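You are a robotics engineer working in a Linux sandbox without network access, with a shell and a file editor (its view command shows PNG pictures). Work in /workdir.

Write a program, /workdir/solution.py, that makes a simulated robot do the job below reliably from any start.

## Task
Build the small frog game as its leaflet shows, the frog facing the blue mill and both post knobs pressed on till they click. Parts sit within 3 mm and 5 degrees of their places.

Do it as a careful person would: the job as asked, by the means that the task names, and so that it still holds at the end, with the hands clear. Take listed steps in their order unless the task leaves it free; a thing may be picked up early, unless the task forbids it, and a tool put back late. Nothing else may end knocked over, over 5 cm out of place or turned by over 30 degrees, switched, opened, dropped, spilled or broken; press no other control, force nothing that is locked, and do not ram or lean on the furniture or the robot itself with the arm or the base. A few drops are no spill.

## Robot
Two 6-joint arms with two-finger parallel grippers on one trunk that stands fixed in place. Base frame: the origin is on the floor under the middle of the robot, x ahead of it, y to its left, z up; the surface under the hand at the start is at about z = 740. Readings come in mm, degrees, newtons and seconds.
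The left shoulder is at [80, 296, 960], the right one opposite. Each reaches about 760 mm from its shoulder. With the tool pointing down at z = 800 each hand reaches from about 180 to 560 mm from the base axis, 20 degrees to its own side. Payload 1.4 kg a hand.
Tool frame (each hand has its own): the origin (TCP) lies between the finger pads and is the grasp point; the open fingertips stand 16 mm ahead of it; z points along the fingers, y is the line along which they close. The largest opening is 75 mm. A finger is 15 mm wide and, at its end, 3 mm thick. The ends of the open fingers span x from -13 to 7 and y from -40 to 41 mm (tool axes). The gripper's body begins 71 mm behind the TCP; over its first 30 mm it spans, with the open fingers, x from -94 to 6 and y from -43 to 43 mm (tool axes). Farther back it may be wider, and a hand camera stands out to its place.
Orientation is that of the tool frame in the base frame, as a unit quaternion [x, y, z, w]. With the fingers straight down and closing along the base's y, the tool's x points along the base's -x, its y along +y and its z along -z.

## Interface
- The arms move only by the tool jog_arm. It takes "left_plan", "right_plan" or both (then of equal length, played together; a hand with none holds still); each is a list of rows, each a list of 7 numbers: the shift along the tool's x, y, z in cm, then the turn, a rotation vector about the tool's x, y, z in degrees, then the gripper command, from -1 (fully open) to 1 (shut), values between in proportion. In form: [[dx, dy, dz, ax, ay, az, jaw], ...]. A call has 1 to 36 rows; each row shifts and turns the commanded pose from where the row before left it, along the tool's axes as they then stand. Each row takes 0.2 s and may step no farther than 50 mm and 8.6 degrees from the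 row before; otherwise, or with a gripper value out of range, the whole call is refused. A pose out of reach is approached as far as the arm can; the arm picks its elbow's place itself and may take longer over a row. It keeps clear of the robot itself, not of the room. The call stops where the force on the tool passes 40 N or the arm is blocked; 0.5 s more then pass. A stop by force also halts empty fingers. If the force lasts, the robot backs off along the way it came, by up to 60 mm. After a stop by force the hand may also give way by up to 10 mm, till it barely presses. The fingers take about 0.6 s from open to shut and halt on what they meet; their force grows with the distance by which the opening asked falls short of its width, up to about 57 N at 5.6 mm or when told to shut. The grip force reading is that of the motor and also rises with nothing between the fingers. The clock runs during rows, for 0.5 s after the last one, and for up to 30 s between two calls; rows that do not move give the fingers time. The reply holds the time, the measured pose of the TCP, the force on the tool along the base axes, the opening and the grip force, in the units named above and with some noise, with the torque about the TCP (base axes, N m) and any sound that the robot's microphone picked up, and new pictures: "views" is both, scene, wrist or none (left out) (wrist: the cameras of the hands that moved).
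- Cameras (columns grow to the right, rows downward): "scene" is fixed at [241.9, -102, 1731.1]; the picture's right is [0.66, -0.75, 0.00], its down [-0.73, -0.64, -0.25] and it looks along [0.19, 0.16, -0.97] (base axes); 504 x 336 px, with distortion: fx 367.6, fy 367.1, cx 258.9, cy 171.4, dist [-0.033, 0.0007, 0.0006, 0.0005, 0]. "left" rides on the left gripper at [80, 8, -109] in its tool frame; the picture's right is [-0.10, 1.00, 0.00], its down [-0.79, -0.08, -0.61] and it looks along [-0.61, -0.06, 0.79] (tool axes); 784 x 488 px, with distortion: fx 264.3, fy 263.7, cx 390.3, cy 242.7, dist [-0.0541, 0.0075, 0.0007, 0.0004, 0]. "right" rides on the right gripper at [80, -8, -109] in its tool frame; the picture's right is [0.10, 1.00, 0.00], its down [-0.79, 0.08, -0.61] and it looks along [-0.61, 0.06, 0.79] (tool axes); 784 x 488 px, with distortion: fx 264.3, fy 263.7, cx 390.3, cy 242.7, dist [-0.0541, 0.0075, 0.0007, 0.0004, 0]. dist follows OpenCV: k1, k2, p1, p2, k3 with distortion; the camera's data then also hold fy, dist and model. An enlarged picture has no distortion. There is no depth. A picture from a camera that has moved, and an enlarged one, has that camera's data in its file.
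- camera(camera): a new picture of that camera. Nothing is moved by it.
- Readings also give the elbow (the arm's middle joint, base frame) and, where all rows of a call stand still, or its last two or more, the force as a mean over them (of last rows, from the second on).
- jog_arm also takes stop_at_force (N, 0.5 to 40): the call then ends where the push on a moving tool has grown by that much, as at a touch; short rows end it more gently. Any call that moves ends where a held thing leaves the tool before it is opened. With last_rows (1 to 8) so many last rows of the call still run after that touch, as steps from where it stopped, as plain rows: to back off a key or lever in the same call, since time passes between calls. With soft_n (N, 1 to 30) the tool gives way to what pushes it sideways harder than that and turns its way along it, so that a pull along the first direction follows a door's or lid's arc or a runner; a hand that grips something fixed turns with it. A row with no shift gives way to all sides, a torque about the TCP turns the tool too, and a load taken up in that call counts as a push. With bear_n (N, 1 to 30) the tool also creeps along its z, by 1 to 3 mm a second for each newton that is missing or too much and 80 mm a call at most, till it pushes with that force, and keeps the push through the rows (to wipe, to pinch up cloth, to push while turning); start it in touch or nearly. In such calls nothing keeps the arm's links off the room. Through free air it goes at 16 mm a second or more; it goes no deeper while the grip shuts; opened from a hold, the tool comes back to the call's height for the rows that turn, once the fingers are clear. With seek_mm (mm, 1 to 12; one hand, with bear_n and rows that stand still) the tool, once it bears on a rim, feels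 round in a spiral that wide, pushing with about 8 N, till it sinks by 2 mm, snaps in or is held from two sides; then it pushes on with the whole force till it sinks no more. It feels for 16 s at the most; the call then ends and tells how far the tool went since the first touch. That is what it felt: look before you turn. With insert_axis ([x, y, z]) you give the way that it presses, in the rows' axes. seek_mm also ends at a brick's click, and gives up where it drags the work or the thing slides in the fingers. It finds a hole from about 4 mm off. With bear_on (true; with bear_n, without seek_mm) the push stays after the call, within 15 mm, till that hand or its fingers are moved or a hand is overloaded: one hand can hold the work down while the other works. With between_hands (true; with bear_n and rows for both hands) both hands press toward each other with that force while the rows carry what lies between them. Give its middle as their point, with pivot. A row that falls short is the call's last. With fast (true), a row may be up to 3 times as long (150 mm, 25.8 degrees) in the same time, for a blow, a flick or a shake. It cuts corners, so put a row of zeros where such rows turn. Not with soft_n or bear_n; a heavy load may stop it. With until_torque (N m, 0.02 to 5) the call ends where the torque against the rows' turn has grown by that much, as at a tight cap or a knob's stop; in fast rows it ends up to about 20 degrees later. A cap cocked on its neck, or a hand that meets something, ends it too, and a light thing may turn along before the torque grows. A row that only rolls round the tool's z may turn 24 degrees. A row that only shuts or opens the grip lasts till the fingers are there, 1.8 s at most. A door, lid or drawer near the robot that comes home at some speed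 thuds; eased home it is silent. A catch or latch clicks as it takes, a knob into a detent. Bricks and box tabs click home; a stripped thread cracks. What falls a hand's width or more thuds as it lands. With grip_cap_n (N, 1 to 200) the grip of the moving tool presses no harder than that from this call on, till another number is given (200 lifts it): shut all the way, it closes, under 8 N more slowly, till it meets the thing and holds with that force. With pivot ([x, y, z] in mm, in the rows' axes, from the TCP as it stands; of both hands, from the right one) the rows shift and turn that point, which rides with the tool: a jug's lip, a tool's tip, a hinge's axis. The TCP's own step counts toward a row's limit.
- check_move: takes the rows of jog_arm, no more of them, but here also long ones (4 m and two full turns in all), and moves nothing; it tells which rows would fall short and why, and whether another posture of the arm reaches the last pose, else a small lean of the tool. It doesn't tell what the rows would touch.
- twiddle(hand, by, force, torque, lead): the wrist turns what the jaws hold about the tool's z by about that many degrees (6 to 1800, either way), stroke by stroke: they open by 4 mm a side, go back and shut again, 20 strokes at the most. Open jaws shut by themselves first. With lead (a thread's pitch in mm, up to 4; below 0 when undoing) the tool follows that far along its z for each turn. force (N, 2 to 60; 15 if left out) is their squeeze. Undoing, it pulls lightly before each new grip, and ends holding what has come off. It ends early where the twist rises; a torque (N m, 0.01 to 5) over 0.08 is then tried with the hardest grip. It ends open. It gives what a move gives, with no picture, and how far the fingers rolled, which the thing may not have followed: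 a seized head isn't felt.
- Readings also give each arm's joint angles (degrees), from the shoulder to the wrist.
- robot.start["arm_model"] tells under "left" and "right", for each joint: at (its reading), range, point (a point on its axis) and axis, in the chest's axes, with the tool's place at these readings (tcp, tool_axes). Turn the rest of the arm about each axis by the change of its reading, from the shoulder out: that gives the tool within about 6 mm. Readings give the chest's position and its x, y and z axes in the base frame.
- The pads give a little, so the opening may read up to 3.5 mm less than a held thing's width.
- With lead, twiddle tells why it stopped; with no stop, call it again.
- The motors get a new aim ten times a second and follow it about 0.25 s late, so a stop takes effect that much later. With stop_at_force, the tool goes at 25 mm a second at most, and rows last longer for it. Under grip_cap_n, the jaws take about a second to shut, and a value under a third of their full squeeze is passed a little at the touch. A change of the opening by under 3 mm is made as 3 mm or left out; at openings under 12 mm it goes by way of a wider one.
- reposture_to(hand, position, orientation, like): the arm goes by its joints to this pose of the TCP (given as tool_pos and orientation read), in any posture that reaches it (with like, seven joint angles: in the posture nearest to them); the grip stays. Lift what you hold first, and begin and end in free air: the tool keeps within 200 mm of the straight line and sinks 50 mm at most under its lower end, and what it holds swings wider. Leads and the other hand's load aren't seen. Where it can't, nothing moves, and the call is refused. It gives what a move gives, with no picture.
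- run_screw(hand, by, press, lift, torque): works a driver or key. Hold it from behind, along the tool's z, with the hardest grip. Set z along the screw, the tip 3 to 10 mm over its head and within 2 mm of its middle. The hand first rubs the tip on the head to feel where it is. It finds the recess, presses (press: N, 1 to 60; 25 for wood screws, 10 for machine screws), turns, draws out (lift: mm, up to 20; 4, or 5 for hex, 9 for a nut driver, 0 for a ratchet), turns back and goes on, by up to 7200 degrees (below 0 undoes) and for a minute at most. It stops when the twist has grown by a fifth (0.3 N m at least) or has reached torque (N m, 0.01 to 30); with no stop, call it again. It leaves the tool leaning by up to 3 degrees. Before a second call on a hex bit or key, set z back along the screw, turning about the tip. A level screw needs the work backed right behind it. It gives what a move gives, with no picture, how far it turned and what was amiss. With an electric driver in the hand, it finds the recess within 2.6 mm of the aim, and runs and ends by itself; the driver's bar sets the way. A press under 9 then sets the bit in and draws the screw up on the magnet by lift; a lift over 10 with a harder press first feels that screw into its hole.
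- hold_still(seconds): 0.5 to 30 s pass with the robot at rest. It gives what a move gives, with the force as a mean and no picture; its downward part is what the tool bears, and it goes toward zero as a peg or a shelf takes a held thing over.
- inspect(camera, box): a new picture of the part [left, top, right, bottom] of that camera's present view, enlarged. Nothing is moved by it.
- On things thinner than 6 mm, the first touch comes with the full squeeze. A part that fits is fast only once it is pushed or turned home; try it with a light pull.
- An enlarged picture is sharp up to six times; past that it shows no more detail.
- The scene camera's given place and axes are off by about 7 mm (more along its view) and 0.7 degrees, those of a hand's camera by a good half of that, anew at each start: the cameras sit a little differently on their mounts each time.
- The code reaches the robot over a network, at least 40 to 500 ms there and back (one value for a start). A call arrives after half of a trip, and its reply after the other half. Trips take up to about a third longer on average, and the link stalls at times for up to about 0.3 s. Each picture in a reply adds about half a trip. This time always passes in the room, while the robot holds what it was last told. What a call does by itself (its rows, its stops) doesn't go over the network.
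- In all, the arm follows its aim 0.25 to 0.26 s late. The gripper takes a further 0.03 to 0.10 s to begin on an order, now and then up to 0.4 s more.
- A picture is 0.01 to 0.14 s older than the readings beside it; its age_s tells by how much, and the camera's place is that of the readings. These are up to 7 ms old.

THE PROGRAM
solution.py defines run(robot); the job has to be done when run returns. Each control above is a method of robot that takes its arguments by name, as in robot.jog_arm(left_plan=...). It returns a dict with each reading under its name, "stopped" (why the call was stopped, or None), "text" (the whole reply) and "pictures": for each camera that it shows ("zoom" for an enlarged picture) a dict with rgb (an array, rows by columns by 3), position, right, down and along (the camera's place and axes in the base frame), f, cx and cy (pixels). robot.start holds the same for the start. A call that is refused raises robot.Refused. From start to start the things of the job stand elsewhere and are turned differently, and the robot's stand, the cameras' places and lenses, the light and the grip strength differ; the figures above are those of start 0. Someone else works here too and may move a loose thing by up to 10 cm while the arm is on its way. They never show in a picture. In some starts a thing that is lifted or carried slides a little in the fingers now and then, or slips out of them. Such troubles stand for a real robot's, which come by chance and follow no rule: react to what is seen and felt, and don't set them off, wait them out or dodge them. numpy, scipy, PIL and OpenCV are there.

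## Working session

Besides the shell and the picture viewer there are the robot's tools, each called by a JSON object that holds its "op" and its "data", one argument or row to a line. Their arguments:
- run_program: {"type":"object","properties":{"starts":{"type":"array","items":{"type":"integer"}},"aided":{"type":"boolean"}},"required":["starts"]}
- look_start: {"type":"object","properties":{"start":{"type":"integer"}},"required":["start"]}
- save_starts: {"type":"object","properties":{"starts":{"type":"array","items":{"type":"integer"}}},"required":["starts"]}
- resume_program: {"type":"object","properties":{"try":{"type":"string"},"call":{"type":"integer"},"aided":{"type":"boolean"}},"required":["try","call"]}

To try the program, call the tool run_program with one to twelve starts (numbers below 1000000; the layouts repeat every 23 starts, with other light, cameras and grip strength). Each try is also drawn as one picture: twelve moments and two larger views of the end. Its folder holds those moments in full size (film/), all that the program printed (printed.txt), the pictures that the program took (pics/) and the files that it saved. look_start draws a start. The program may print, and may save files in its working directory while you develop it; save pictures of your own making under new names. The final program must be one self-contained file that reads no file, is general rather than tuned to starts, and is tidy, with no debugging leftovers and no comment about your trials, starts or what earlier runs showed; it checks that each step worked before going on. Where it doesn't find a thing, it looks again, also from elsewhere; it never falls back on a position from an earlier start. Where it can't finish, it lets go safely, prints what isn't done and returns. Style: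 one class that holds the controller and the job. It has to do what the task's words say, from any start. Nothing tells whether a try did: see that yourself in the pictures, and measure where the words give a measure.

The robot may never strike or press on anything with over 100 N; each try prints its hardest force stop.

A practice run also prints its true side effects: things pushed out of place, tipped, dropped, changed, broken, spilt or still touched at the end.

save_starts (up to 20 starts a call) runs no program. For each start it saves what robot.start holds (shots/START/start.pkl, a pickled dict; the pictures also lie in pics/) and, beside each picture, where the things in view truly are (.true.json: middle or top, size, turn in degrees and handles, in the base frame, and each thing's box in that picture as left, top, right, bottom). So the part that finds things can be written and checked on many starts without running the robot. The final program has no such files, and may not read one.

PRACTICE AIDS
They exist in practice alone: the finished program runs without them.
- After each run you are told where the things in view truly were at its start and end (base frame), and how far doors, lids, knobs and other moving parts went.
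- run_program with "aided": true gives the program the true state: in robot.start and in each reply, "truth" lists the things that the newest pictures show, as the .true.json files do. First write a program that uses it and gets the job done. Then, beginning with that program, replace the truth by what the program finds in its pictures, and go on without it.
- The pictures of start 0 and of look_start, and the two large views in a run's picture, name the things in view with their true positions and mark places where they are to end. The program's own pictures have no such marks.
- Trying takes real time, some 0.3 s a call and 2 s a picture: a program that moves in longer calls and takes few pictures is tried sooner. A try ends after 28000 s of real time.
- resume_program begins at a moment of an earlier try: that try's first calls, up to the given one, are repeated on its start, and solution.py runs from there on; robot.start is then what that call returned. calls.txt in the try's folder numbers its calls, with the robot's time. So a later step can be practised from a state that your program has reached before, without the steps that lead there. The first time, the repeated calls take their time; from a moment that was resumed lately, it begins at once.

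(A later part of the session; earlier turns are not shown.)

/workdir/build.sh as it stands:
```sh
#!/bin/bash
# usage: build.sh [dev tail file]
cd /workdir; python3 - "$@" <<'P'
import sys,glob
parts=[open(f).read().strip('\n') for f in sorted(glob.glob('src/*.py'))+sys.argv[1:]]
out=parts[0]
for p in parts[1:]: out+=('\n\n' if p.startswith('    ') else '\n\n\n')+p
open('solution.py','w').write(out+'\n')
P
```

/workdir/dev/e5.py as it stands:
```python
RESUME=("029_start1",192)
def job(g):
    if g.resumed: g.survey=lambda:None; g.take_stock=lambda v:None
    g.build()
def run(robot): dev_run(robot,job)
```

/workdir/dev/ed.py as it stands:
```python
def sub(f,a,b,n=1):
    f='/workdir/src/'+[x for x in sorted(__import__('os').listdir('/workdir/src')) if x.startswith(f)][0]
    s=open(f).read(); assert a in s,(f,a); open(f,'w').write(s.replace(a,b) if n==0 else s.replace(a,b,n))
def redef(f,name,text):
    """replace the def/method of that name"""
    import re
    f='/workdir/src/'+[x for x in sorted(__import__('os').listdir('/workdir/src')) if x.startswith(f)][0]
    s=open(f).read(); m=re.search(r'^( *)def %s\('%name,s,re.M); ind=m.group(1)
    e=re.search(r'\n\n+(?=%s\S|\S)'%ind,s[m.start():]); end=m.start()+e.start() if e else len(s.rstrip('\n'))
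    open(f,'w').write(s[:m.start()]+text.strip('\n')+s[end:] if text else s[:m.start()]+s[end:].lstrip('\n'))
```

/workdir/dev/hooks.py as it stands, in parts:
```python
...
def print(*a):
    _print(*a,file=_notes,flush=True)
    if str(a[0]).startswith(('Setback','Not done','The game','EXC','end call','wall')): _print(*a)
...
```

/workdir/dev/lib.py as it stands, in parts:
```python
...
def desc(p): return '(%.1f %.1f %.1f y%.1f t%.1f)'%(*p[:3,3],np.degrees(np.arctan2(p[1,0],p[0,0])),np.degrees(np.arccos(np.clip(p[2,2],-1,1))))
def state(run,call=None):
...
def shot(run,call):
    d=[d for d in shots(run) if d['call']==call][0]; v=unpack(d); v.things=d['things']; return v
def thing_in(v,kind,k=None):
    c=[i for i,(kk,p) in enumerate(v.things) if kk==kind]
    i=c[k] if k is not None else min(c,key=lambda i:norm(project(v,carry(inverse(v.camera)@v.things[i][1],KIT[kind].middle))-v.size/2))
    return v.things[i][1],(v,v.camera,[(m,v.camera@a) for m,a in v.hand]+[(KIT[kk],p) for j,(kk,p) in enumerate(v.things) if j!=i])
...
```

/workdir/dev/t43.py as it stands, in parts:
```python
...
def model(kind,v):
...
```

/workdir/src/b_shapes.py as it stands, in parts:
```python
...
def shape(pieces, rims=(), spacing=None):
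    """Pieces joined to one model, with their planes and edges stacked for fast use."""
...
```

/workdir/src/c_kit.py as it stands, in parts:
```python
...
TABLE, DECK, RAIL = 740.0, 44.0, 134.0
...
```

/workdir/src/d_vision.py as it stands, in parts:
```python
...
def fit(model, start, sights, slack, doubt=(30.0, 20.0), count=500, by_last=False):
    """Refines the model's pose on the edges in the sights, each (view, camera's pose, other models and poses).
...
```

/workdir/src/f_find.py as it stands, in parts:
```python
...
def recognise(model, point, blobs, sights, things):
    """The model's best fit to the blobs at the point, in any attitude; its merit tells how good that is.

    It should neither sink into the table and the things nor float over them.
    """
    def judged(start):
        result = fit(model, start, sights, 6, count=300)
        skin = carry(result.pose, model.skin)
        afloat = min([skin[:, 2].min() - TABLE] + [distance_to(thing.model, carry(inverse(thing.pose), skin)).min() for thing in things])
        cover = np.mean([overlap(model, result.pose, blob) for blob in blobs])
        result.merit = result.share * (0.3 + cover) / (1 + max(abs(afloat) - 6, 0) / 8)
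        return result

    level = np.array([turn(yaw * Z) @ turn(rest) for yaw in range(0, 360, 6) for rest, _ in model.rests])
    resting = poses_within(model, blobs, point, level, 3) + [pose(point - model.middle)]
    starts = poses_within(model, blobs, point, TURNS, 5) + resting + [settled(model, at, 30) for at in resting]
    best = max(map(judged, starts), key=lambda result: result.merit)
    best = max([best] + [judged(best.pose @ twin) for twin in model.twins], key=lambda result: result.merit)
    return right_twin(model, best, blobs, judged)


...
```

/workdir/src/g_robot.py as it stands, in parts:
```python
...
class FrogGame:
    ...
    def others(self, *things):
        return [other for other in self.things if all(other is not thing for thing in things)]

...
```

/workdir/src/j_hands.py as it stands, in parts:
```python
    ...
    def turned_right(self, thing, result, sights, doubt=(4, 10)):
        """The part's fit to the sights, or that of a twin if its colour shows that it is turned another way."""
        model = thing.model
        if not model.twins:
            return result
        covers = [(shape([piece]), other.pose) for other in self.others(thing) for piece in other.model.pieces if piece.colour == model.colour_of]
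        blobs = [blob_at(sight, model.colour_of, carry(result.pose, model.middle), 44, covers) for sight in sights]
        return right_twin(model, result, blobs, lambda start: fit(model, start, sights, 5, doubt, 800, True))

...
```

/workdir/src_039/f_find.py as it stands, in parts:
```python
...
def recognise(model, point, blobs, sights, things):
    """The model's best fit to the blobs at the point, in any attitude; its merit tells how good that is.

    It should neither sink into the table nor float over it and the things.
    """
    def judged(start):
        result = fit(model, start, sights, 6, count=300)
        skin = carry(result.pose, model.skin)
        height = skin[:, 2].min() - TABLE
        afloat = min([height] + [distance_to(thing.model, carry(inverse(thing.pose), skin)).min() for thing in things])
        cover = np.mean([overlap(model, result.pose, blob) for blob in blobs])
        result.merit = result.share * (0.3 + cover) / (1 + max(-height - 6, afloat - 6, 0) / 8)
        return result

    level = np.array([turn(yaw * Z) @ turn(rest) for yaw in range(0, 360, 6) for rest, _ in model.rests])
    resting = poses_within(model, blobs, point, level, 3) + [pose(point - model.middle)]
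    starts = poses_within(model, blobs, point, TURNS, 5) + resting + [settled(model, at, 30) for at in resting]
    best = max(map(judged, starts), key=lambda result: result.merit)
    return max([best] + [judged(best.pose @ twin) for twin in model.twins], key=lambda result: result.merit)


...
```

```bash
cd /workdir && export OMP_NUM_THREADS=1 && python3 - <<'E'
exec(open('/workdir/dev/ed.py').read())
sub('f','''    It should neither sink into the table and the things nor float over them.''','''    It should neither sink into the table nor float over it and the things.''')
sub('f','''result.merit = result.share * (0.3 + cover) / (1 + max(abs(afloat) - 6, 0) / 8)''','''result.merit = result.share * (0.3 + cover) / (1 + max(-height - 6, afloat - 6, 0) / 8)''')
sub('f','''        afloat = min([skin[:, 2].min() - TABLE] + [''','''        height = skin[:, 2].min() - TABLE
        afloat = min([height] + [''')
sub('j','''        covers = [(shape([piece]), other.pose) for other in self.others(thing) for piece in other.model.pieces if piece.colour == model.colour_of]
''','''        covers = [(shape([p]), other.pose) for other in self.others(thing) for p in other.model.pieces if p.colour == model.colour_of]
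''')
E
cat > dev/t102.py <<'E'
exec(open('dev/lib.py').read())
r='046_start181'
for st,calls in ((560,(564,566,568)),(572,(572,575,578,589,597,605))):
  g=state(r,st); t=[t for t in g.things if t.kind=='sun'][0]
  for c in calls:
    v=shot(r,c); at,s=thing_in(v,'sun'); t0=time.time()
    r0=fit(t.model,at,[s],5,(5,5),800); r1=g.turned_right(t,r0,[s]); print(c,r1 is not r0,desc(r0.pose),desc(r1.pose),round(r1.share,2),round(time.time()-t0,1))
E
python3 dev/t102.py; cat src/i_plan.py
```

```text
564 True (469.5 -274.2 745.3 y7.9 t88.6) (495.9 -331.4 746.5 y-138.2 t90.7) 0.55 0.4
566 True (470.2 -274.4 745.0 y8.8 t88.5) (499.9 -328.6 746.4 y-131.3 t90.9) 0.69 0.4
568 True (471.2 -274.6 745.4 y7.3 t89.5) (496.4 -332.5 746.3 y-140.2 t91.2) 0.5 0.3
572 True (470.4 -275.7 772.4 y6.0 t89.8) (503.5 -322.4 772.4 y-115.2 t89.3) 0.51 0.4
575 True (544.5 -84.5 964.2 y87.6 t2.4) (551.3 -63.2 1022.8 y-88.5 t139.1) 0.51 0.3
578 True (559.1 -77.9 895.1 y87.4 t1.8) (564.5 -59.5 956.0 y-86.0 t146.0) 0.44 0.4
589 True (556.7 -77.7 874.2 y88.3 t1.1) (557.7 -51.2 926.7 y-88.6 t126.7) 0.44 0.4
597 True (557.4 -77.4 873.5 y88.4 t0.7) (558.2 -49.0 923.5 y-91.4 t121.6) 0.54 0.4
605 True (555.6 -78.2 873.8 y88.8 t0.5) (555.6 -55.3 930.8 y-92.3 t135.5) 0.61 0.4
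    # ------------------------------------------------------------ planning

    def strain(self, arm, model, grips, at, lift, world, spare=SPARE[0], least=0.8):
        """What each grip costs with the part at that pose, for the arm's posture and for want of room.

        Of the poses that look the same the best is taken; these are returned too. least is the smallest margin allowed.
        """
        tools = (at @ model.same)[:, None] @ grips.pose
        costs = ease(arm.name, arm.errors, tools, lift, least)
        for width in np.unique(grips.width):
            rooms, wide = np.where(np.isfinite(costs) & (grips.width == width), 99.0, -99.0), opening_for(width, spare)
            for rise, back, gap in ((0, 0, wide), (0, 0, width), (0, 0.5, wide), (0, 1, wide), (min(lift / 2, 16), 0, width), (lift, 0, width)):
                good = rooms > least - 0.5
                if good.any():
                    rooms[good] = np.minimum(rooms[good], self.hand_room(raised(tools[good], rise) @ pose(back * BACK[:3, 3]), gap, world, 7))
            good = rooms > least - 0.5
            if good.any():
                between_arms = room_between({arm.name: joints_for(arm.name, tools[good]), arm.other.name: PARKED[arm.other.name]})
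                rooms[good] = np.minimum(rooms[good], (np.nan_to_num(between_arms, nan=99) - 12) / 6)
            tight = np.where(rooms > least - 0.5, 3 * ramp(rooms, 6.5, 1.5) ** 2 + 7 * ramp(rooms, 1.5, 0), np.inf)
            costs += np.where(grips.width == width, tight, 0)
        return costs.min(0), at @ model.same[costs.argmin(0)]

    def takes(self, thing, world):
        """The grips worth trying on the part, what taking it with each costs each arm, and the part's poses that go with them.

        It costs more where something stands between the camera and the part.
        """
        def judged(grips):
            costs, poses = zip(*(self.strain(arm, thing.model, grips, thing.pose, self.rise(thing), world) for arm in self.arms.values()))
            costs, poses = np.stack(costs, 1), np.stack(poses, 1)
            eyes, middle = carry(poses @ grips.pose[:, None] @ BACK, EYE).reshape(-1, 3), carry(thing.pose, thing.model.middle)
            blind = np.any([hidden(other.model, carry(inverse(other.pose), middle), carry(inverse(other.pose), eyes)) for other in world], 0)
            whim = self.random.uniform(0, min(self.setbacks, 3), costs.shape)
            return Record(**vars(grips), take=costs + grips.cost[:, None] + 2.5 * blind.reshape(-1, 2) + whim, start=poses)

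        grips = judged(grips_of(thing.kind))
        if grips.take.min() > 3 and thing.model.radius < 50:
            askew = judged(grips_of(thing.kind, True))
            askew.take += 1
            grips = joined(grips, rows_of(askew, np.unique(np.argsort(askew.take, 0)[:20])))
        return grips

    def built_up_to(self, kind):
        """Stand-ins for the parts that will be on the base before this kind."""
        return [Record(model=KIT[earlier], pose=self.base.pose @ seat)
                for earlier in set(ORDER[:ORDER.index(kind)]) for seat in KIT[earlier].seats]

    def free_seats(self, kind):
        return [k for k in range(len(KIT[kind].seats)) if not any(t.kind == kind and t.seat == k for t in self.things)]

    def resting_places(self, thing, world):
        """Poses in which the part could be put on the bare table, with what each costs; at a pinch, as it lies or is held."""
        model, grid, random = thing.model, table_grid(4.0), np.random.default_rng(self.setbacks)
        inland, clear = (ndimage.distance_transform_edt(mask) * 4 for mask in (self.bare, ~footprints(world)))
        attitudes = [thing.pose[:3, :3]] + [turn(180 * Y) @ arm.grip[:3, :3] for arm in self.arms.values() if arm.held is thing]
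        rests = [(turn(rest), cost) for rest, cost in model.rests if cost < 5 or self.setbacks]
        rests += [(axes, 30) for axes in attitudes if self.setbacks > 1]
        lying = np.array([pose(axes=axes) @ pose(-model.middle) for axes, _ in rests])
        lying[:, 2, 3] -= carry(lying, model.corners)[..., 2].min(-1)
        spots = random.permutation(np.repeat(grid[(inland > 12) & (clear > 20) & (reach_to(grid) < 600)], 3, 0))[:12000]
        which = random.integers(len(rests), size=len(spots))
        poses = pose(spots) @ spin(np.outer(random.uniform(0, 360, len(spots)), Z)) @ lying[which]
        points = carry(poses, model.skin[::len(model.skin) // 60 + 1])
        cells = tuple(np.clip(np.round((points - grid[0, 0])[..., :2] / 4), 0, np.array(clear.shape) - 1).astype(int).T)
        rooms, margins = clear[cells].min(0), inland[cells].min(0)
        good = np.flatnonzero((rooms > 15) & (margins > 4))[:260 * min(1 + self.setbacks, 3)]
        risks = 1.5 * ramp(rooms, 40, 14) + ramp(margins, 35, 4) + 3 * ramp(reach_to(spots), 480, 600)
        return poses[good], (np.array([cost for _, cost in rests])[which] + risks)[good]

    def plan(self, thing, aside=False, coming=()):
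        """The first move of the cheapest way to take the part to a seat, directly or by way of the table; None if there is none.

        At the seat, the camera had better look down than ahead. With aside, the part is put on the table in any case,
        clear of what is coming. A part in a hand starts from there.
        """
        model, arms = thing.model, list(self.arms.values())
        seats = list(itertools.product(self.free_seats(thing.kind), model.plays))
        later = self.others(thing) + self.built_up_to(thing.kind) + list(coming)
        base = next((other.pose for other in coming if other.model is self.base.model), self.base.pose)
        holder = next((arm for arm in arms if arm.held is thing), None)
        if holder:
            grips = joined(grips_of(thing.kind), rows_of(grips_of(thing.kind), [0]))
            grips.pose[-1], grips.width[-1], grips.depth[-1] = inverse(holder.grip), holder.width, 0
            grips.take, grips.start = np.full((len(grips.cost), 2), np.inf), np.zeros((len(grips.cost), 2, 4, 4))
            grips.take[-1, arms.index(holder)] = 0
        else:
            grips = self.takes(thing, self.others(thing))
        take = grips.take.T

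        def strains(*where):
            found = [self.strain(arm, model, grips, *where) for arm in arms]
            if holder:
                costs, poses = found[arms.index(holder)]
                costs[-1:], poses[-1:] = self.strain(holder, model, rows_of(grips, [-1]), *where, least=-0.4)
            return [np.array(column) for column in zip(*found)]

        def move(a, g, cost, goal, seat):
            return Record(thing=thing, arm=arms[a], grip=rows_of(grips, g), start=grips.start[g, a], cost=cost, goal=goal, seat=seat)

        at_base = [other for other in later if other is not self.base or base is self.base.pose]
        seatings = [strains(base @ model.seats[k] @ play, model.lift + HOVER + 3, at_base, SPARE[-1]) for k, play in seats]
        seat_costs, seat_poses = map(np.array, zip(*seatings))
        seat_costs += 2.5 * ramp(-(seat_poses @ grips.pose)[..., 2, 0], 0.3, 0.85)
        put = np.where(grips.square, seat_costs.min(0), np.inf)
        a, g = np.unravel_index((take + put).argmin(), take.shape)
        k = seat_costs[:, a, g].argmin()
        best = None if aside or np.isinf((take + put)[a, g]) else move(a, g, (take + put)[a, g], inverse(base) @ seat_poses[k, a, g], seats[k][0])
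        if best and best.cost < REGRIP or np.isinf(take.min()) or np.isinf(put.min()) and not (holder or aside):
            return best
        places, place_costs = self.resting_places(thing, later)
        lowest = hand_balls(40)[ConvexHull(hand_balls(40)[:, :3]).vertices]
        holds = np.full((len(places),) + take.shape, np.inf)
        for same in model.same[::len(model.same) // 9 + 1]:
            tools = (places @ same)[:, None] @ grips.pose
            high = (tools[..., 2, :3] @ lowest[:, :3].T - lowest[:, 3]).min(-1) + tools[..., 2, 3] > TABLE
            for a, arm in enumerate(arms):
                holds[:, a][high] = np.minimum(holds[:, a][high], ease(arm.name, arm.errors, tools[high], 30) + 0.3)
        checked, again = {}, np.where(grips.square & (grips.depth > 0), grips.cost, np.inf)
        for _ in range(min(40, len(places))):
            stops = holds + (REGRIP + place_costs)[:, None, None] / 2
            left = (stops + again + put).min((1, 2))
            for _ in range(2):
                left = (stops + again + np.minimum(put, (stops + left[:, None, None]).min(0))).min((1, 2))
            totals = take + stops + np.minimum(left, 50 if holder or aside else np.inf)[:, None, None]
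            sure = np.isin(np.arange(len(places)), list(checked))[:, None, None]
            i, a, g = np.unravel_index((totals - 0.15 * len(checked) * sure).argmin(), totals.shape)
            if totals[i, a, g] >= (best.cost if best else np.inf):
                break
            if i in checked:
                return move(a, g, totals[i, a, g], checked[i][a, g], None)
            holds[i], checked[i] = strains(places[i], 30, later)
        return best

    def rise(self, thing):
        """How far the part has to be lifted to come free."""
        over_base = (np.abs(carry(inverse(self.base.pose) @ thing.pose, thing.model.middle)[:2]) < self.base.model.high[:2]).all()
        return max(30, thing.model.lift + 12 if over_base else 0)

    def shut_in(self, kind):
        """A later part that would be hard to get at once this kind is on the base, or None."""
        coming = [Record(model=KIT[kind], pose=self.base.pose @ seat) for seat in KIT[kind].seats]
        for thing in self.loose():
            if thing.kind != kind and norm(thing.pose[:2, 3] - self.base.pose[:2, 3]) < 260:
                before, after = (self.takes(thing, self.others(thing) + more).take.min() for more in ([], coming))
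                if after > before + 1.5:
                    return thing
        return None

    def blocking(self, kind):
        """A later part that keeps the hands from a part of this kind, or None."""
        for thing, other in itertools.product(self.loose(kind), self.loose()):
            if other.kind != kind and gap_between(other, thing) < 45:
                world = self.others(thing, other)
                if self.takes(thing, world).take.min() < self.takes(thing, world + [other]).take.min() - 5:
                    return other
        return None

    def seat_cost(self, kind, world):
        """What the best grip costs at the hardest seat of this kind."""
        model, grips, world = KIT[kind], grips_of(kind), world + self.built_up_to(kind)
        return max(min((self.strain(arm, model, grips, self.base.pose @ seat, model.lift + HOVER + 3, world, SPARE[-1])[0] + grips.cost).min()
                       for arm in self.arms.values()) for seat in model.seats)

    def pull_for(self, kinds):
        """How far to draw the base nearer so that these kinds and their seats are within reach, and the parts in its way."""
        home, options, easy = self.base.pose, [], max(5.5 - 0.7 * self.setbacks, 3.5)
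        free = [thing for thing in self.others(self.base) if thing.seat is None]
        gaps = [min(gap_between(thing, self.base) - 3, 12) for thing in free]
        for length in (0, 28, 42, 65, 90):
            self.move_base(pose(-length * X) @ home)
            in_the_way = [thing for thing, gap in zip(free, gaps) if gap_between(thing, self.base) < gap]
            if length and length + self.pulled > MOST_PULL or any("holder" in thing.kind for thing in in_the_way):
                break
            world = self.others(*in_the_way)
            costs = [self.takes(thing, self.others(thing, *in_the_way)).take.min()
                     for thing in world if thing.kind in kinds and thing.seat is None and thing.pose[0, 3] > home[0, 3]]
            costs += [self.seat_cost(kind, [t for t in world if t.kind not in ORDER]) + 2.5 for kind in kinds]
            options.append((np.clip(costs, easy, 20).sum() + len(in_the_way) + length / 20, length, in_the_way))
            if max(costs) < easy + 1:
                break
        self.move_base(home)
        return min(options)[1:]
```

```bash
cd /workdir && ./build.sh dev/hooks.py dev/e5.py && python3 -c "import ast;ast.parse(open('solution.py').read())" && df -h . | tail -1 && du -sh runs
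```

```text
/dev/vda        252G  8.7G   73G  11% /
7.0G	runs
```

{"op": "run_program", "data": {
  "starts": [161,162,163,164,165,166,167,168]
}}

```text
start 161: the program ran to its end; ended at 1156 s after 605 calls; force stops 0; side effects: none; picture: runs/047_start161/film.png
truly, at the start (base frame, mm): small frog game base middle [455.0, 20.0, 818.0], turned -90.0 degrees; brass frog middle [477.0, -213.0, 765.0], turned -116.0 degrees; blue mill middle [301.0, -242.0, 753.0], turned -146.0 degrees; yellow bridge middle [335.0, 41.0, 763.0], turned 122.0 degrees; sloping side board middle [452.0, 225.0, 785.0], turned 7.0 degrees; yellow bridge middle [617.0, -80.0, 760.0], turned 89.0 degrees; sloping side board middle [447.0, 263.0, 785.0], turned 7.0 degrees; lettered back board middle [442.0, 301.0, 794.0], turned 7.0 degrees; top rail middle [298.0, 69.0, 746.0], turned -87.0 degrees; yellow sun middle [593.0, 33.0, 766.0], turned -24.0 degrees; post knob middle [584.0, 109.0, 753.0], turned 119.0 degrees; post knob middle [355.0, 161.0, 753.0], turned 141.0 degrees; board holder middle [447.0, 263.0, 754.0], turned 7.0 degrees; peg holder middle [449.0, -151.0, 752.0], turned -83.0 degrees; piston wing nut middle [430.0, 570.0, 751.0], turned -90.0 degrees; brass follower middle [340.0, 600.0, 745.0], turned -90.0 degrees
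truly, at the end (base frame, mm): small frog game base middle [430.0, 19.0, 818.0], turned -96.0 degrees; brass frog middle [455.0, 17.0, 797.0], turned -96.0 degrees; blue mill middle [380.0, 24.0, 807.0], turned -97.0 degrees; yellow bridge middle [386.0, 82.0, 794.0], turned 84.0 degrees; sloping side board middle [439.0, 118.0, 820.0], turned -6.0 degrees; yellow bridge middle [374.0, -34.0, 794.0], turned 85.0 degrees; sloping side board middle [420.0, -79.0, 820.0], turned -6.0 degrees; lettered back board middle [514.0, 10.0, 829.0], turned -96.0 degrees; top rail middle [513.0, 12.0, 881.0], turned -96.0 degrees; yellow sun middle [512.0, 12.0, 903.0], turned -96.0 degrees; post knob middle [503.0, -87.0, 901.0], turned 149.0 degrees; post knob middle [523.0, 110.0, 901.0], turned 157.0 degrees; board holder middle [447.0, 264.0, 754.0], turned 7.0 degrees; peg holder middle [449.0, -151.0, 752.0], turned -83.0 degrees; piston wing nut middle [430.0, 570.0, 751.0], turned -90.0 degrees; scrap tray middle [550.0, 570.0, 753.0], turned -90.0 degrees
The game is built.
end call 605 t=1156 cpu=430
wall 2007 mem 361

start 162: the program ran to its end; ended at 1025 s after 518 calls; force stops 0; side effects: none; picture: runs/047_start162/film.png
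truly, at the start (base frame, mm): small frog game base middle [455.0, -80.0, 818.0], turned -90.0 degrees; brass frog middle [308.0, -13.0, 777.0], turned -76.0 degrees; blue mill middle [510.0, -351.0, 753.0], turned 38.0 degrees; yellow bridge middle [431.0, -336.0, 760.0], turned -166.0 degrees; sloping side board middle [457.0, 72.0, 785.0], turned 9.0 degrees; yellow bridge middle [647.0, -306.0, 760.0], turned 126.0 degrees; sloping side board middle [451.0, 109.0, 785.0], turned 9.0 degrees; lettered back board middle [445.0, 147.0, 794.0], turned 9.0 degrees; top rail middle [316.0, -44.0, 746.0], turned -83.0 degrees; yellow sun middle [371.0, -356.0, 766.0], turned -135.0 degrees; post knob middle [504.0, 253.0, 753.0], turned 42.0 degrees; post knob middle [595.0, 32.0, 753.0], turned 137.0 degrees; peg holder middle [415.0, -260.0, 752.0], turned -90.0 degrees; brass follower middle [340.0, 500.0, 745.0], turned -90.0 degrees; piston wing nut middle [430.0, 470.0, 751.0], turned -90.0 degrees; piston spacer middle [340.0, 600.0, 752.0], turned -90.0 degrees
truly, at the end (base frame, mm): small frog game base middle [455.0, -80.0, 818.0], turned -90.0 degrees; brass frog middle [480.0, -81.0, 797.0], turned -90.0 degrees; blue mill middle [404.0, -81.0, 807.0], turned 90.0 degrees; yellow bridge middle [405.0, -139.0, 794.0], turned -90.0 degrees; sloping side board middle [456.0, 19.0, 820.0], turned 0.0 degrees; yellow bridge middle [405.0, -23.0, 794.0], turned 90.0 degrees; sloping side board middle [454.0, -179.0, 820.0], turned 0.0 degrees; lettered back board middle [539.0, -79.0, 829.0], turned 90.0 degrees; top rail middle [539.0, -80.0, 881.0], turned 90.0 degrees; yellow sun middle [539.0, -79.0, 903.0], turned 91.0 degrees; post knob middle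 [539.0, 19.0, 901.0], turned -62.0 degrees; post knob middle [539.0, -179.0, 901.0], turned -115.0 degrees; peg holder middle [415.0, -260.0, 752.0], turned -90.0 degrees; piston wing nut middle [430.0, 470.0, 751.0], turned -90.0 degrees; board holder middle [451.0, 107.0, 754.0], turned 10.0 degrees; scrap tray middle [550.0, 470.0, 753.0], turned -90.0 degrees
The game is built.
end call 518 t=1025 cpu=391
wall 1792 mem 388

start 163: the program ran to its end; ended at 1680 s after 698 calls; force stops 0; side effects: none; picture: runs/047_start163/film.png
truly, at the start (base frame, mm): small frog game base middle [399.0, 40.0, 818.0], turned -90.0 degrees; brass frog middle [382.0, -233.0, 759.0], turned 20.0 degrees; blue mill middle [531.0, -266.0, 753.0], turned -105.0 degrees; yellow bridge middle [217.0, -116.0, 760.0], turned -101.0 degrees; sloping side board middle [415.0, 202.0, 785.0], turned -5.0 degrees; yellow bridge middle [461.0, -224.0, 760.0], turned 45.0 degrees; sloping side board middle [418.0, 240.0, 785.0], turned -5.0 degrees; lettered back board middle [421.0, 278.0, 794.0], turned -5.0 degrees; top rail middle [259.0, 16.0, 746.0], turned -91.0 degrees; yellow sun middle [453.0, -105.0, 757.0], turned -83.0 degrees; post knob middle [468.0, 330.0, 753.0], turned 112.0 degrees; post knob middle [232.0, 175.0, 753.0], turned -18.0 degrees; peg holder middle [365.0, -160.0, 752.0], turned -90.0 degrees; brass follower middle [290.0, 600.0, 745.0], turned -90.0 degrees; piston wing nut middle [380.0, 570.0, 751.0], turned -90.0 degrees; piston spacer middle [290.0, 700.0, 752.0], turned -90.0 degrees
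truly, at the end (base frame, mm): small frog game base middle [399.0, 40.0, 818.0], turned -90.0 degrees; brass frog middle [424.0, 39.0, 797.0], turned -90.0 degrees; blue mill middle [348.0, 40.0, 807.0], turned -90.0 degrees; yellow bridge middle [349.0, 98.0, 794.0], turned 90.0 degrees; sloping side board middle [398.0, -59.0, 820.0], turned 0.0 degrees; yellow bridge middle [348.0, -18.0, 794.0], turned 90.0 degrees; sloping side board middle [399.0, 139.0, 820.0], turned 0.0 degrees; lettered back board middle [483.0, 38.0, 829.0], turned -90.0 degrees; top rail middle [484.0, 40.0, 881.0], turned -90.0 degrees; yellow sun middle [484.0, 40.0, 903.0], turned -91.0 degrees; post knob middle [483.0, 139.0, 901.0], turned -122.0 degrees; post knob middle [482.0, -59.0, 901.0], turned 139.0 degrees; board holder middle [418.0, 240.0, 754.0], turned -5.0 degrees; peg holder middle [365.0, -160.0, 752.0], turned -90.0 degrees; brass follower middle [290.0, 600.0, 745.0], turned -90.0 degrees; scrap tray middle [500.0, 570.0, 753.0], turned -90.0 degrees
Setback: the right arm was stopped on its way
Setback: the right arm was stopped on its way
Setback: no hand can get at the sun
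Setback: the sun cannot be got at as it seems to lie
The game is built.
end call 698 t=1680 cpu=535
wall 2380 mem 677

start 164: the program ran to its end; ended at 1219 s after 574 calls; force stops 0; side effects: none; picture: runs/047_start164/film.png
truly, at the start (base frame, mm): small frog game base middle [476.0, -19.0, 818.0], turned 88.0 degrees; brass frog middle [473.0, -264.0, 762.0], turned -93.0 degrees; blue mill middle [392.0, -312.0, 753.0], turned -128.0 degrees; yellow bridge middle [273.0, -290.0, 760.0], turned -71.0 degrees; sloping side board middle [444.0, 178.0, 785.0], turned 14.0 degrees; yellow bridge middle [586.0, -271.0, 760.0], turned 97.0 degrees; sloping side board middle [435.0, 215.0, 785.0], turned 14.0 degrees; lettered back board middle [425.0, 252.0, 794.0], turned 14.0 degrees; top rail middle [283.0, -11.0, 746.0], turned -88.0 degrees; yellow sun middle [335.0, -96.0, 766.0], turned -57.0 degrees; post knob middle [297.0, 131.0, 753.0], turned -172.0 degrees; post knob middle [578.0, 172.0, 753.0], turned -64.0 degrees; peg holder middle [429.0, -210.0, 752.0], turned -89.0 degrees; board holder middle [435.0, 215.0, 754.0], turned 14.0 degrees
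truly, at the end (base frame, mm): small frog game base middle [476.0, -18.0, 818.0], turned 89.0 degrees; brass frog middle [451.0, -18.0, 797.0], turned 88.0 degrees; blue mill middle [526.0, -20.0, 807.0], turned -91.0 degrees; yellow bridge middle [525.0, -77.0, 794.0], turned -91.0 degrees; sloping side board middle [477.0, 81.0, 820.0], turned 179.0 degrees; yellow bridge middle [527.0, 39.0, 794.0], turned -90.0 degrees; sloping side board middle [475.0, -117.0, 820.0], turned 179.0 degrees; lettered back board middle [392.0, -17.0, 829.0], turned -91.0 degrees; top rail middle [393.0, -17.0, 881.0], turned -91.0 degrees; yellow sun middle [393.0, -17.0, 903.0], turned -91.0 degrees; post knob middle [393.0, 82.0, 901.0], turned 173.0 degrees; post knob middle [390.0, -116.0, 901.0], turned -52.0 degrees; peg holder middle [429.0, -210.0, 752.0], turned -89.0 degrees; board holder middle [434.0, 215.0, 754.0], turned 15.0 degrees; brass follower middle [340.0, 550.0, 745.0], turned -90.0 degrees; piston wing nut middle [430.0, 520.0, 751.0], turned -90.0 degrees
Setback: the mill is not where it was
The game is built.
end call 574 t=1218 cpu=389
wall 1930 mem 412

start 165: the program ran to its end; ended at 1344 s after 605 calls; force stops 0; side effects: none; picture: runs/047_start165/film.png
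truly, at the start (base frame, mm): small frog game base middle [470.0, -27.0, 818.0], turned -95.0 degrees; brass frog middle [272.0, -111.0, 777.0], turned -72.0 degrees; blue mill middle [568.0, -291.0, 753.0], turned -64.0 degrees; yellow bridge middle [607.0, -198.0, 760.0], turned 123.0 degrees; sloping side board middle [438.0, 158.0, 785.0], turned -5.0 degrees; yellow bridge middle [451.0, -289.0, 760.0], turned -16.0 degrees; sloping side board middle [442.0, 195.0, 785.0], turned -5.0 degrees; lettered back board middle [445.0, 233.0, 794.0], turned -5.0 degrees; top rail middle [283.0, -42.0, 746.0], turned -88.0 degrees; yellow sun middle [427.0, -250.0, 766.0], turned -179.0 degrees; post knob middle [319.0, 308.0, 753.0], turned -100.0 degrees; post knob middle [620.0, 202.0, 753.0], turned 24.0 degrees; brass follower middle [340.0, 550.0, 745.0], turned -90.0 degrees; piston wing nut middle [430.0, 520.0, 751.0], turned -90.0 degrees; peg holder middle [415.0, -210.0, 752.0], turned -90.0 degrees; piston spacer middle [340.0, 650.0, 752.0], turned -90.0 degrees
truly, at the end (base frame, mm): small frog game base middle [470.0, -27.0, 818.0], turned -95.0 degrees; brass frog middle [494.0, -30.0, 797.0], turned -95.0 degrees; blue mill middle [420.0, -23.0, 807.0], turned 85.0 degrees; yellow bridge middle [426.0, 35.0, 794.0], turned 85.0 degrees; sloping side board middle [480.0, 71.0, 820.0], turned -5.0 degrees; yellow bridge middle [415.0, -80.0, 794.0], turned 84.0 degrees; sloping side board middle [460.0, -125.0, 820.0], turned -6.0 degrees; lettered back board middle [554.0, -34.0, 829.0], turned -96.0 degrees; top rail middle [554.0, -36.0, 881.0], turned 85.0 degrees; yellow sun middle [555.0, -35.0, 903.0], turned 85.0 degrees; post knob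 middle [563.0, 64.0, 901.0], turned 94.0 degrees; post knob middle [544.0, -133.0, 901.0], turned 21.0 degrees; peg holder middle [415.0, -210.0, 752.0], turned -90.0 degrees; board holder middle [442.0, 195.0, 754.0], turned -5.0 degrees; piston spacer middle [340.0, 650.0, 752.0], turned -90.0 degrees; scrap tray middle [550.0, 520.0, 753.0], turned -90.0 degrees
Setback: the bridge is not where it was
Setback: the bridge has slipped out of the fingers
The game is built.
end call 605 t=1344 cpu=411
wall 2052 mem 649

start 166: the program ran to its end; ended at 1082 s after 517 calls; force stops 0; side effects: none; picture: runs/047_start166/film.png
truly, at the start (base frame, mm): small frog game base middle [467.0, -92.0, 818.0], turned -96.0 degrees; brass frog middle [451.0, -329.0, 764.0], turned -26.0 degrees; blue mill middle [542.0, -355.0, 753.0], turned 99.0 degrees; yellow bridge middle [294.0, -351.0, 760.0], turned 12.0 degrees; sloping side board middle [437.0, 98.0, 785.0], turned -1.0 degrees; yellow bridge middle [353.0, -337.0, 760.0], turned 123.0 degrees; sloping side board middle [437.0, 136.0, 785.0], turned -1.0 degrees; lettered back board middle [438.0, 174.0, 794.0], turned -1.0 degrees; top rail middle [298.0, -87.0, 746.0], turned -95.0 degrees; yellow sun middle [274.0, -268.0, 766.0], turned -114.0 degrees; post knob middle [569.0, 282.0, 753.0], turned -131.0 degrees; post knob middle [316.0, 94.0, 753.0], turned 101.0 degrees; brass follower middle [340.0, 500.0, 745.0], turned -90.0 degrees; peg holder middle [415.0, -260.0, 752.0], turned -90.0 degrees; piston wing nut middle [430.0, 470.0, 751.0], turned -90.0 degrees; piston spacer middle [340.0, 600.0, 752.0], turned -90.0 degrees
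truly, at the end (base frame, mm): small frog game base middle [467.0, -92.0, 818.0], turned -96.0 degrees; brass frog middle [492.0, -95.0, 797.0], turned -97.0 degrees; blue mill middle [417.0, -86.0, 807.0], turned -96.0 degrees; yellow bridge middle [424.0, -29.0, 794.0], turned 83.0 degrees; sloping side board middle [479.0, 6.0, 820.0], turned -6.0 degrees; yellow bridge middle [411.0, -144.0, 794.0], turned -97.0 degrees; sloping side board middle [456.0, -190.0, 820.0], turned -6.0 degrees; lettered back board middle [551.0, -101.0, 829.0], turned 84.0 degrees; top rail middle [551.0, -102.0, 881.0], turned 84.0 degrees; yellow sun middle [552.0, -102.0, 903.0], turned 84.0 degrees; post knob middle [562.0, -3.0, 901.0], turned -158.0 degrees; post knob middle [540.0, -200.0, 901.0], turned -54.0 degrees; peg holder middle [415.0, -260.0, 752.0], turned -90.0 degrees; brass follower middle [340.0, 500.0, 745.0], turned -90.0 degrees; piston wing nut middle [430.0, 470.0, 751.0], turned -90.0 degrees; board holder middle [436.0, 132.0, 754.0], turned -1.0 degrees
The game is built.
end call 517 t=1082 cpu=398
wall 1848 mem 394

start 167: the program ran to its end; ended at 981 s after 514 calls; force stops 0; side effects: none; picture: runs/047_start167/film.png
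truly, at the start (base frame, mm): small frog game base middle [446.0, 58.0, 818.0], turned -94.0 degrees; brass frog middle [310.0, -201.0, 764.0], turned 63.0 degrees; blue mill middle [389.0, -224.0, 753.0], turned 103.0 degrees; yellow bridge middle [275.0, -47.0, 760.0], turned -55.0 degrees; sloping side board middle [526.0, 272.0, 785.0], turned -25.0 degrees; yellow bridge middle [456.0, -166.0, 760.0], turned 30.0 degrees; sloping side board middle [542.0, 306.0, 785.0], turned -25.0 degrees; lettered back board middle [557.0, 341.0, 794.0], turned -25.0 degrees; top rail middle [312.0, 70.0, 746.0], turned -90.0 degrees; yellow sun middle [603.0, 81.0, 766.0], turned -132.0 degrees; post knob middle [289.0, 306.0, 753.0], turned 91.0 degrees; post knob middle [342.0, 290.0, 753.0], turned 65.0 degrees; peg holder middle [415.0, -110.0, 752.0], turned -90.0 degrees; board holder middle [542.0, 306.0, 754.0], turned -25.0 degrees
truly, at the end (base frame, mm): small frog game base middle [446.0, 58.0, 818.0], turned -94.0 degrees; brass frog middle [471.0, 56.0, 797.0], turned -94.0 degrees; blue mill middle [396.0, 60.0, 807.0], turned 86.0 degrees; yellow bridge middle [401.0, 119.0, 794.0], turned -95.0 degrees; sloping side board middle [454.0, 156.0, 820.0], turned -4.0 degrees; yellow bridge middle [391.0, 3.0, 794.0], turned 85.0 degrees; sloping side board middle [439.0, -41.0, 820.0], turned -5.0 degrees; lettered back board middle [530.0, 50.0, 829.0], turned -94.0 degrees; top rail middle [530.0, 51.0, 881.0], turned -94.0 degrees; yellow sun middle [530.0, 50.0, 903.0], turned -94.0 degrees; post knob middle [538.0, 150.0, 901.0], turned 110.0 degrees; post knob middle [522.0, -48.0, 901.0], turned -35.0 degrees; peg holder middle [415.0, -110.0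, 752.0], turned -90.0 degrees; board holder middle [541.0, 305.0, 754.0], turned -24.0 degrees; brass follower middle [340.0, 650.0, 745.0], turned -90.0 degrees
The game is built.
end call 514 t=981 cpu=371
wall 1738 mem 386

start 168: the program ran to its end; ended at 1283 s after 645 calls; force stops 0; side effects: none; picture: runs/047_start168/film.png
truly, at the start (base frame, mm): small frog game base middle [403.0, 26.0, 818.0], turned -94.0 degrees; brass frog middle [393.0, -160.0, 776.0], turned -88.0 degrees; blue mill middle [503.0, -264.0, 753.0], turned 60.0 degrees; yellow bridge middle [254.0, 24.0, 773.0], turned 67.0 degrees; sloping side board middle [420.0, 193.0, 785.0], turned -13.0 degrees; yellow bridge middle [228.0, -122.0, 760.0], turned -122.0 degrees; sloping side board middle [428.0, 230.0, 785.0], turned -13.0 degrees; lettered back board middle [436.0, 267.0, 794.0], turned -13.0 degrees; top rail middle [253.0, 75.0, 746.0], turned -90.0 degrees; yellow sun middle [499.0, -130.0, 776.0], turned 167.0 degrees; post knob middle [232.0, 256.0, 753.0], turned -155.0 degrees; post knob middle [309.0, 284.0, 753.0], turned 32.0 degrees; peg holder middle [394.0, -160.0, 752.0], turned -88.0 degrees; board holder middle [428.0, 230.0, 754.0], turned -13.0 degrees; frog game leaflet middle [685.0, 112.0, 873.0], turned -75.0 degrees; piston wing nut middle [380.0, 570.0, 751.0], turned -90.0 degrees
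truly, at the end (base frame, mm): small frog game base middle [403.0, 26.0, 818.0], turned -94.0 degrees; brass frog middle [428.0, 24.0, 797.0], turned -94.0 degrees; blue mill middle [353.0, 32.0, 807.0], turned 86.0 degrees; yellow bridge middle [357.0, 88.0, 794.0], turned -94.0 degrees; sloping side board middle [410.0, 126.0, 820.0], turned -4.0 degrees; yellow bridge middle [349.0, -28.0, 794.0], turned -94.0 degrees; sloping side board middle [397.0, -73.0, 820.0], turned -4.0 degrees; lettered back board middle [487.0, 21.0, 829.0], turned -94.0 degrees; top rail middle [488.0, 21.0, 881.0], turned 86.0 degrees; yellow sun middle [487.0, 21.0, 903.0], turned 86.0 degrees; post knob middle [480.0, -78.0, 901.0], turned 16.0 degrees; post knob middle [494.0, 119.0, 901.0], turned -104.0 degrees; board holder middle [428.0, 230.0, 754.0], turned -13.0 degrees; peg holder middle [393.0, -160.0, 752.0], turned -88.0 degrees; brass follower middle [290.0, 600.0, 745.0], turned -90.0 degrees; scrap tray middle [500.0, 570.0, 753.0], turned -90.0 degrees
Setback: the bridge has slipped out of the fingers
Setback: the bridge is not where it was
Setback: the rail has slipped out of the fingers
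The game is built.
end call 645 t=1283 cpu=467
wall 2101 mem 544
```

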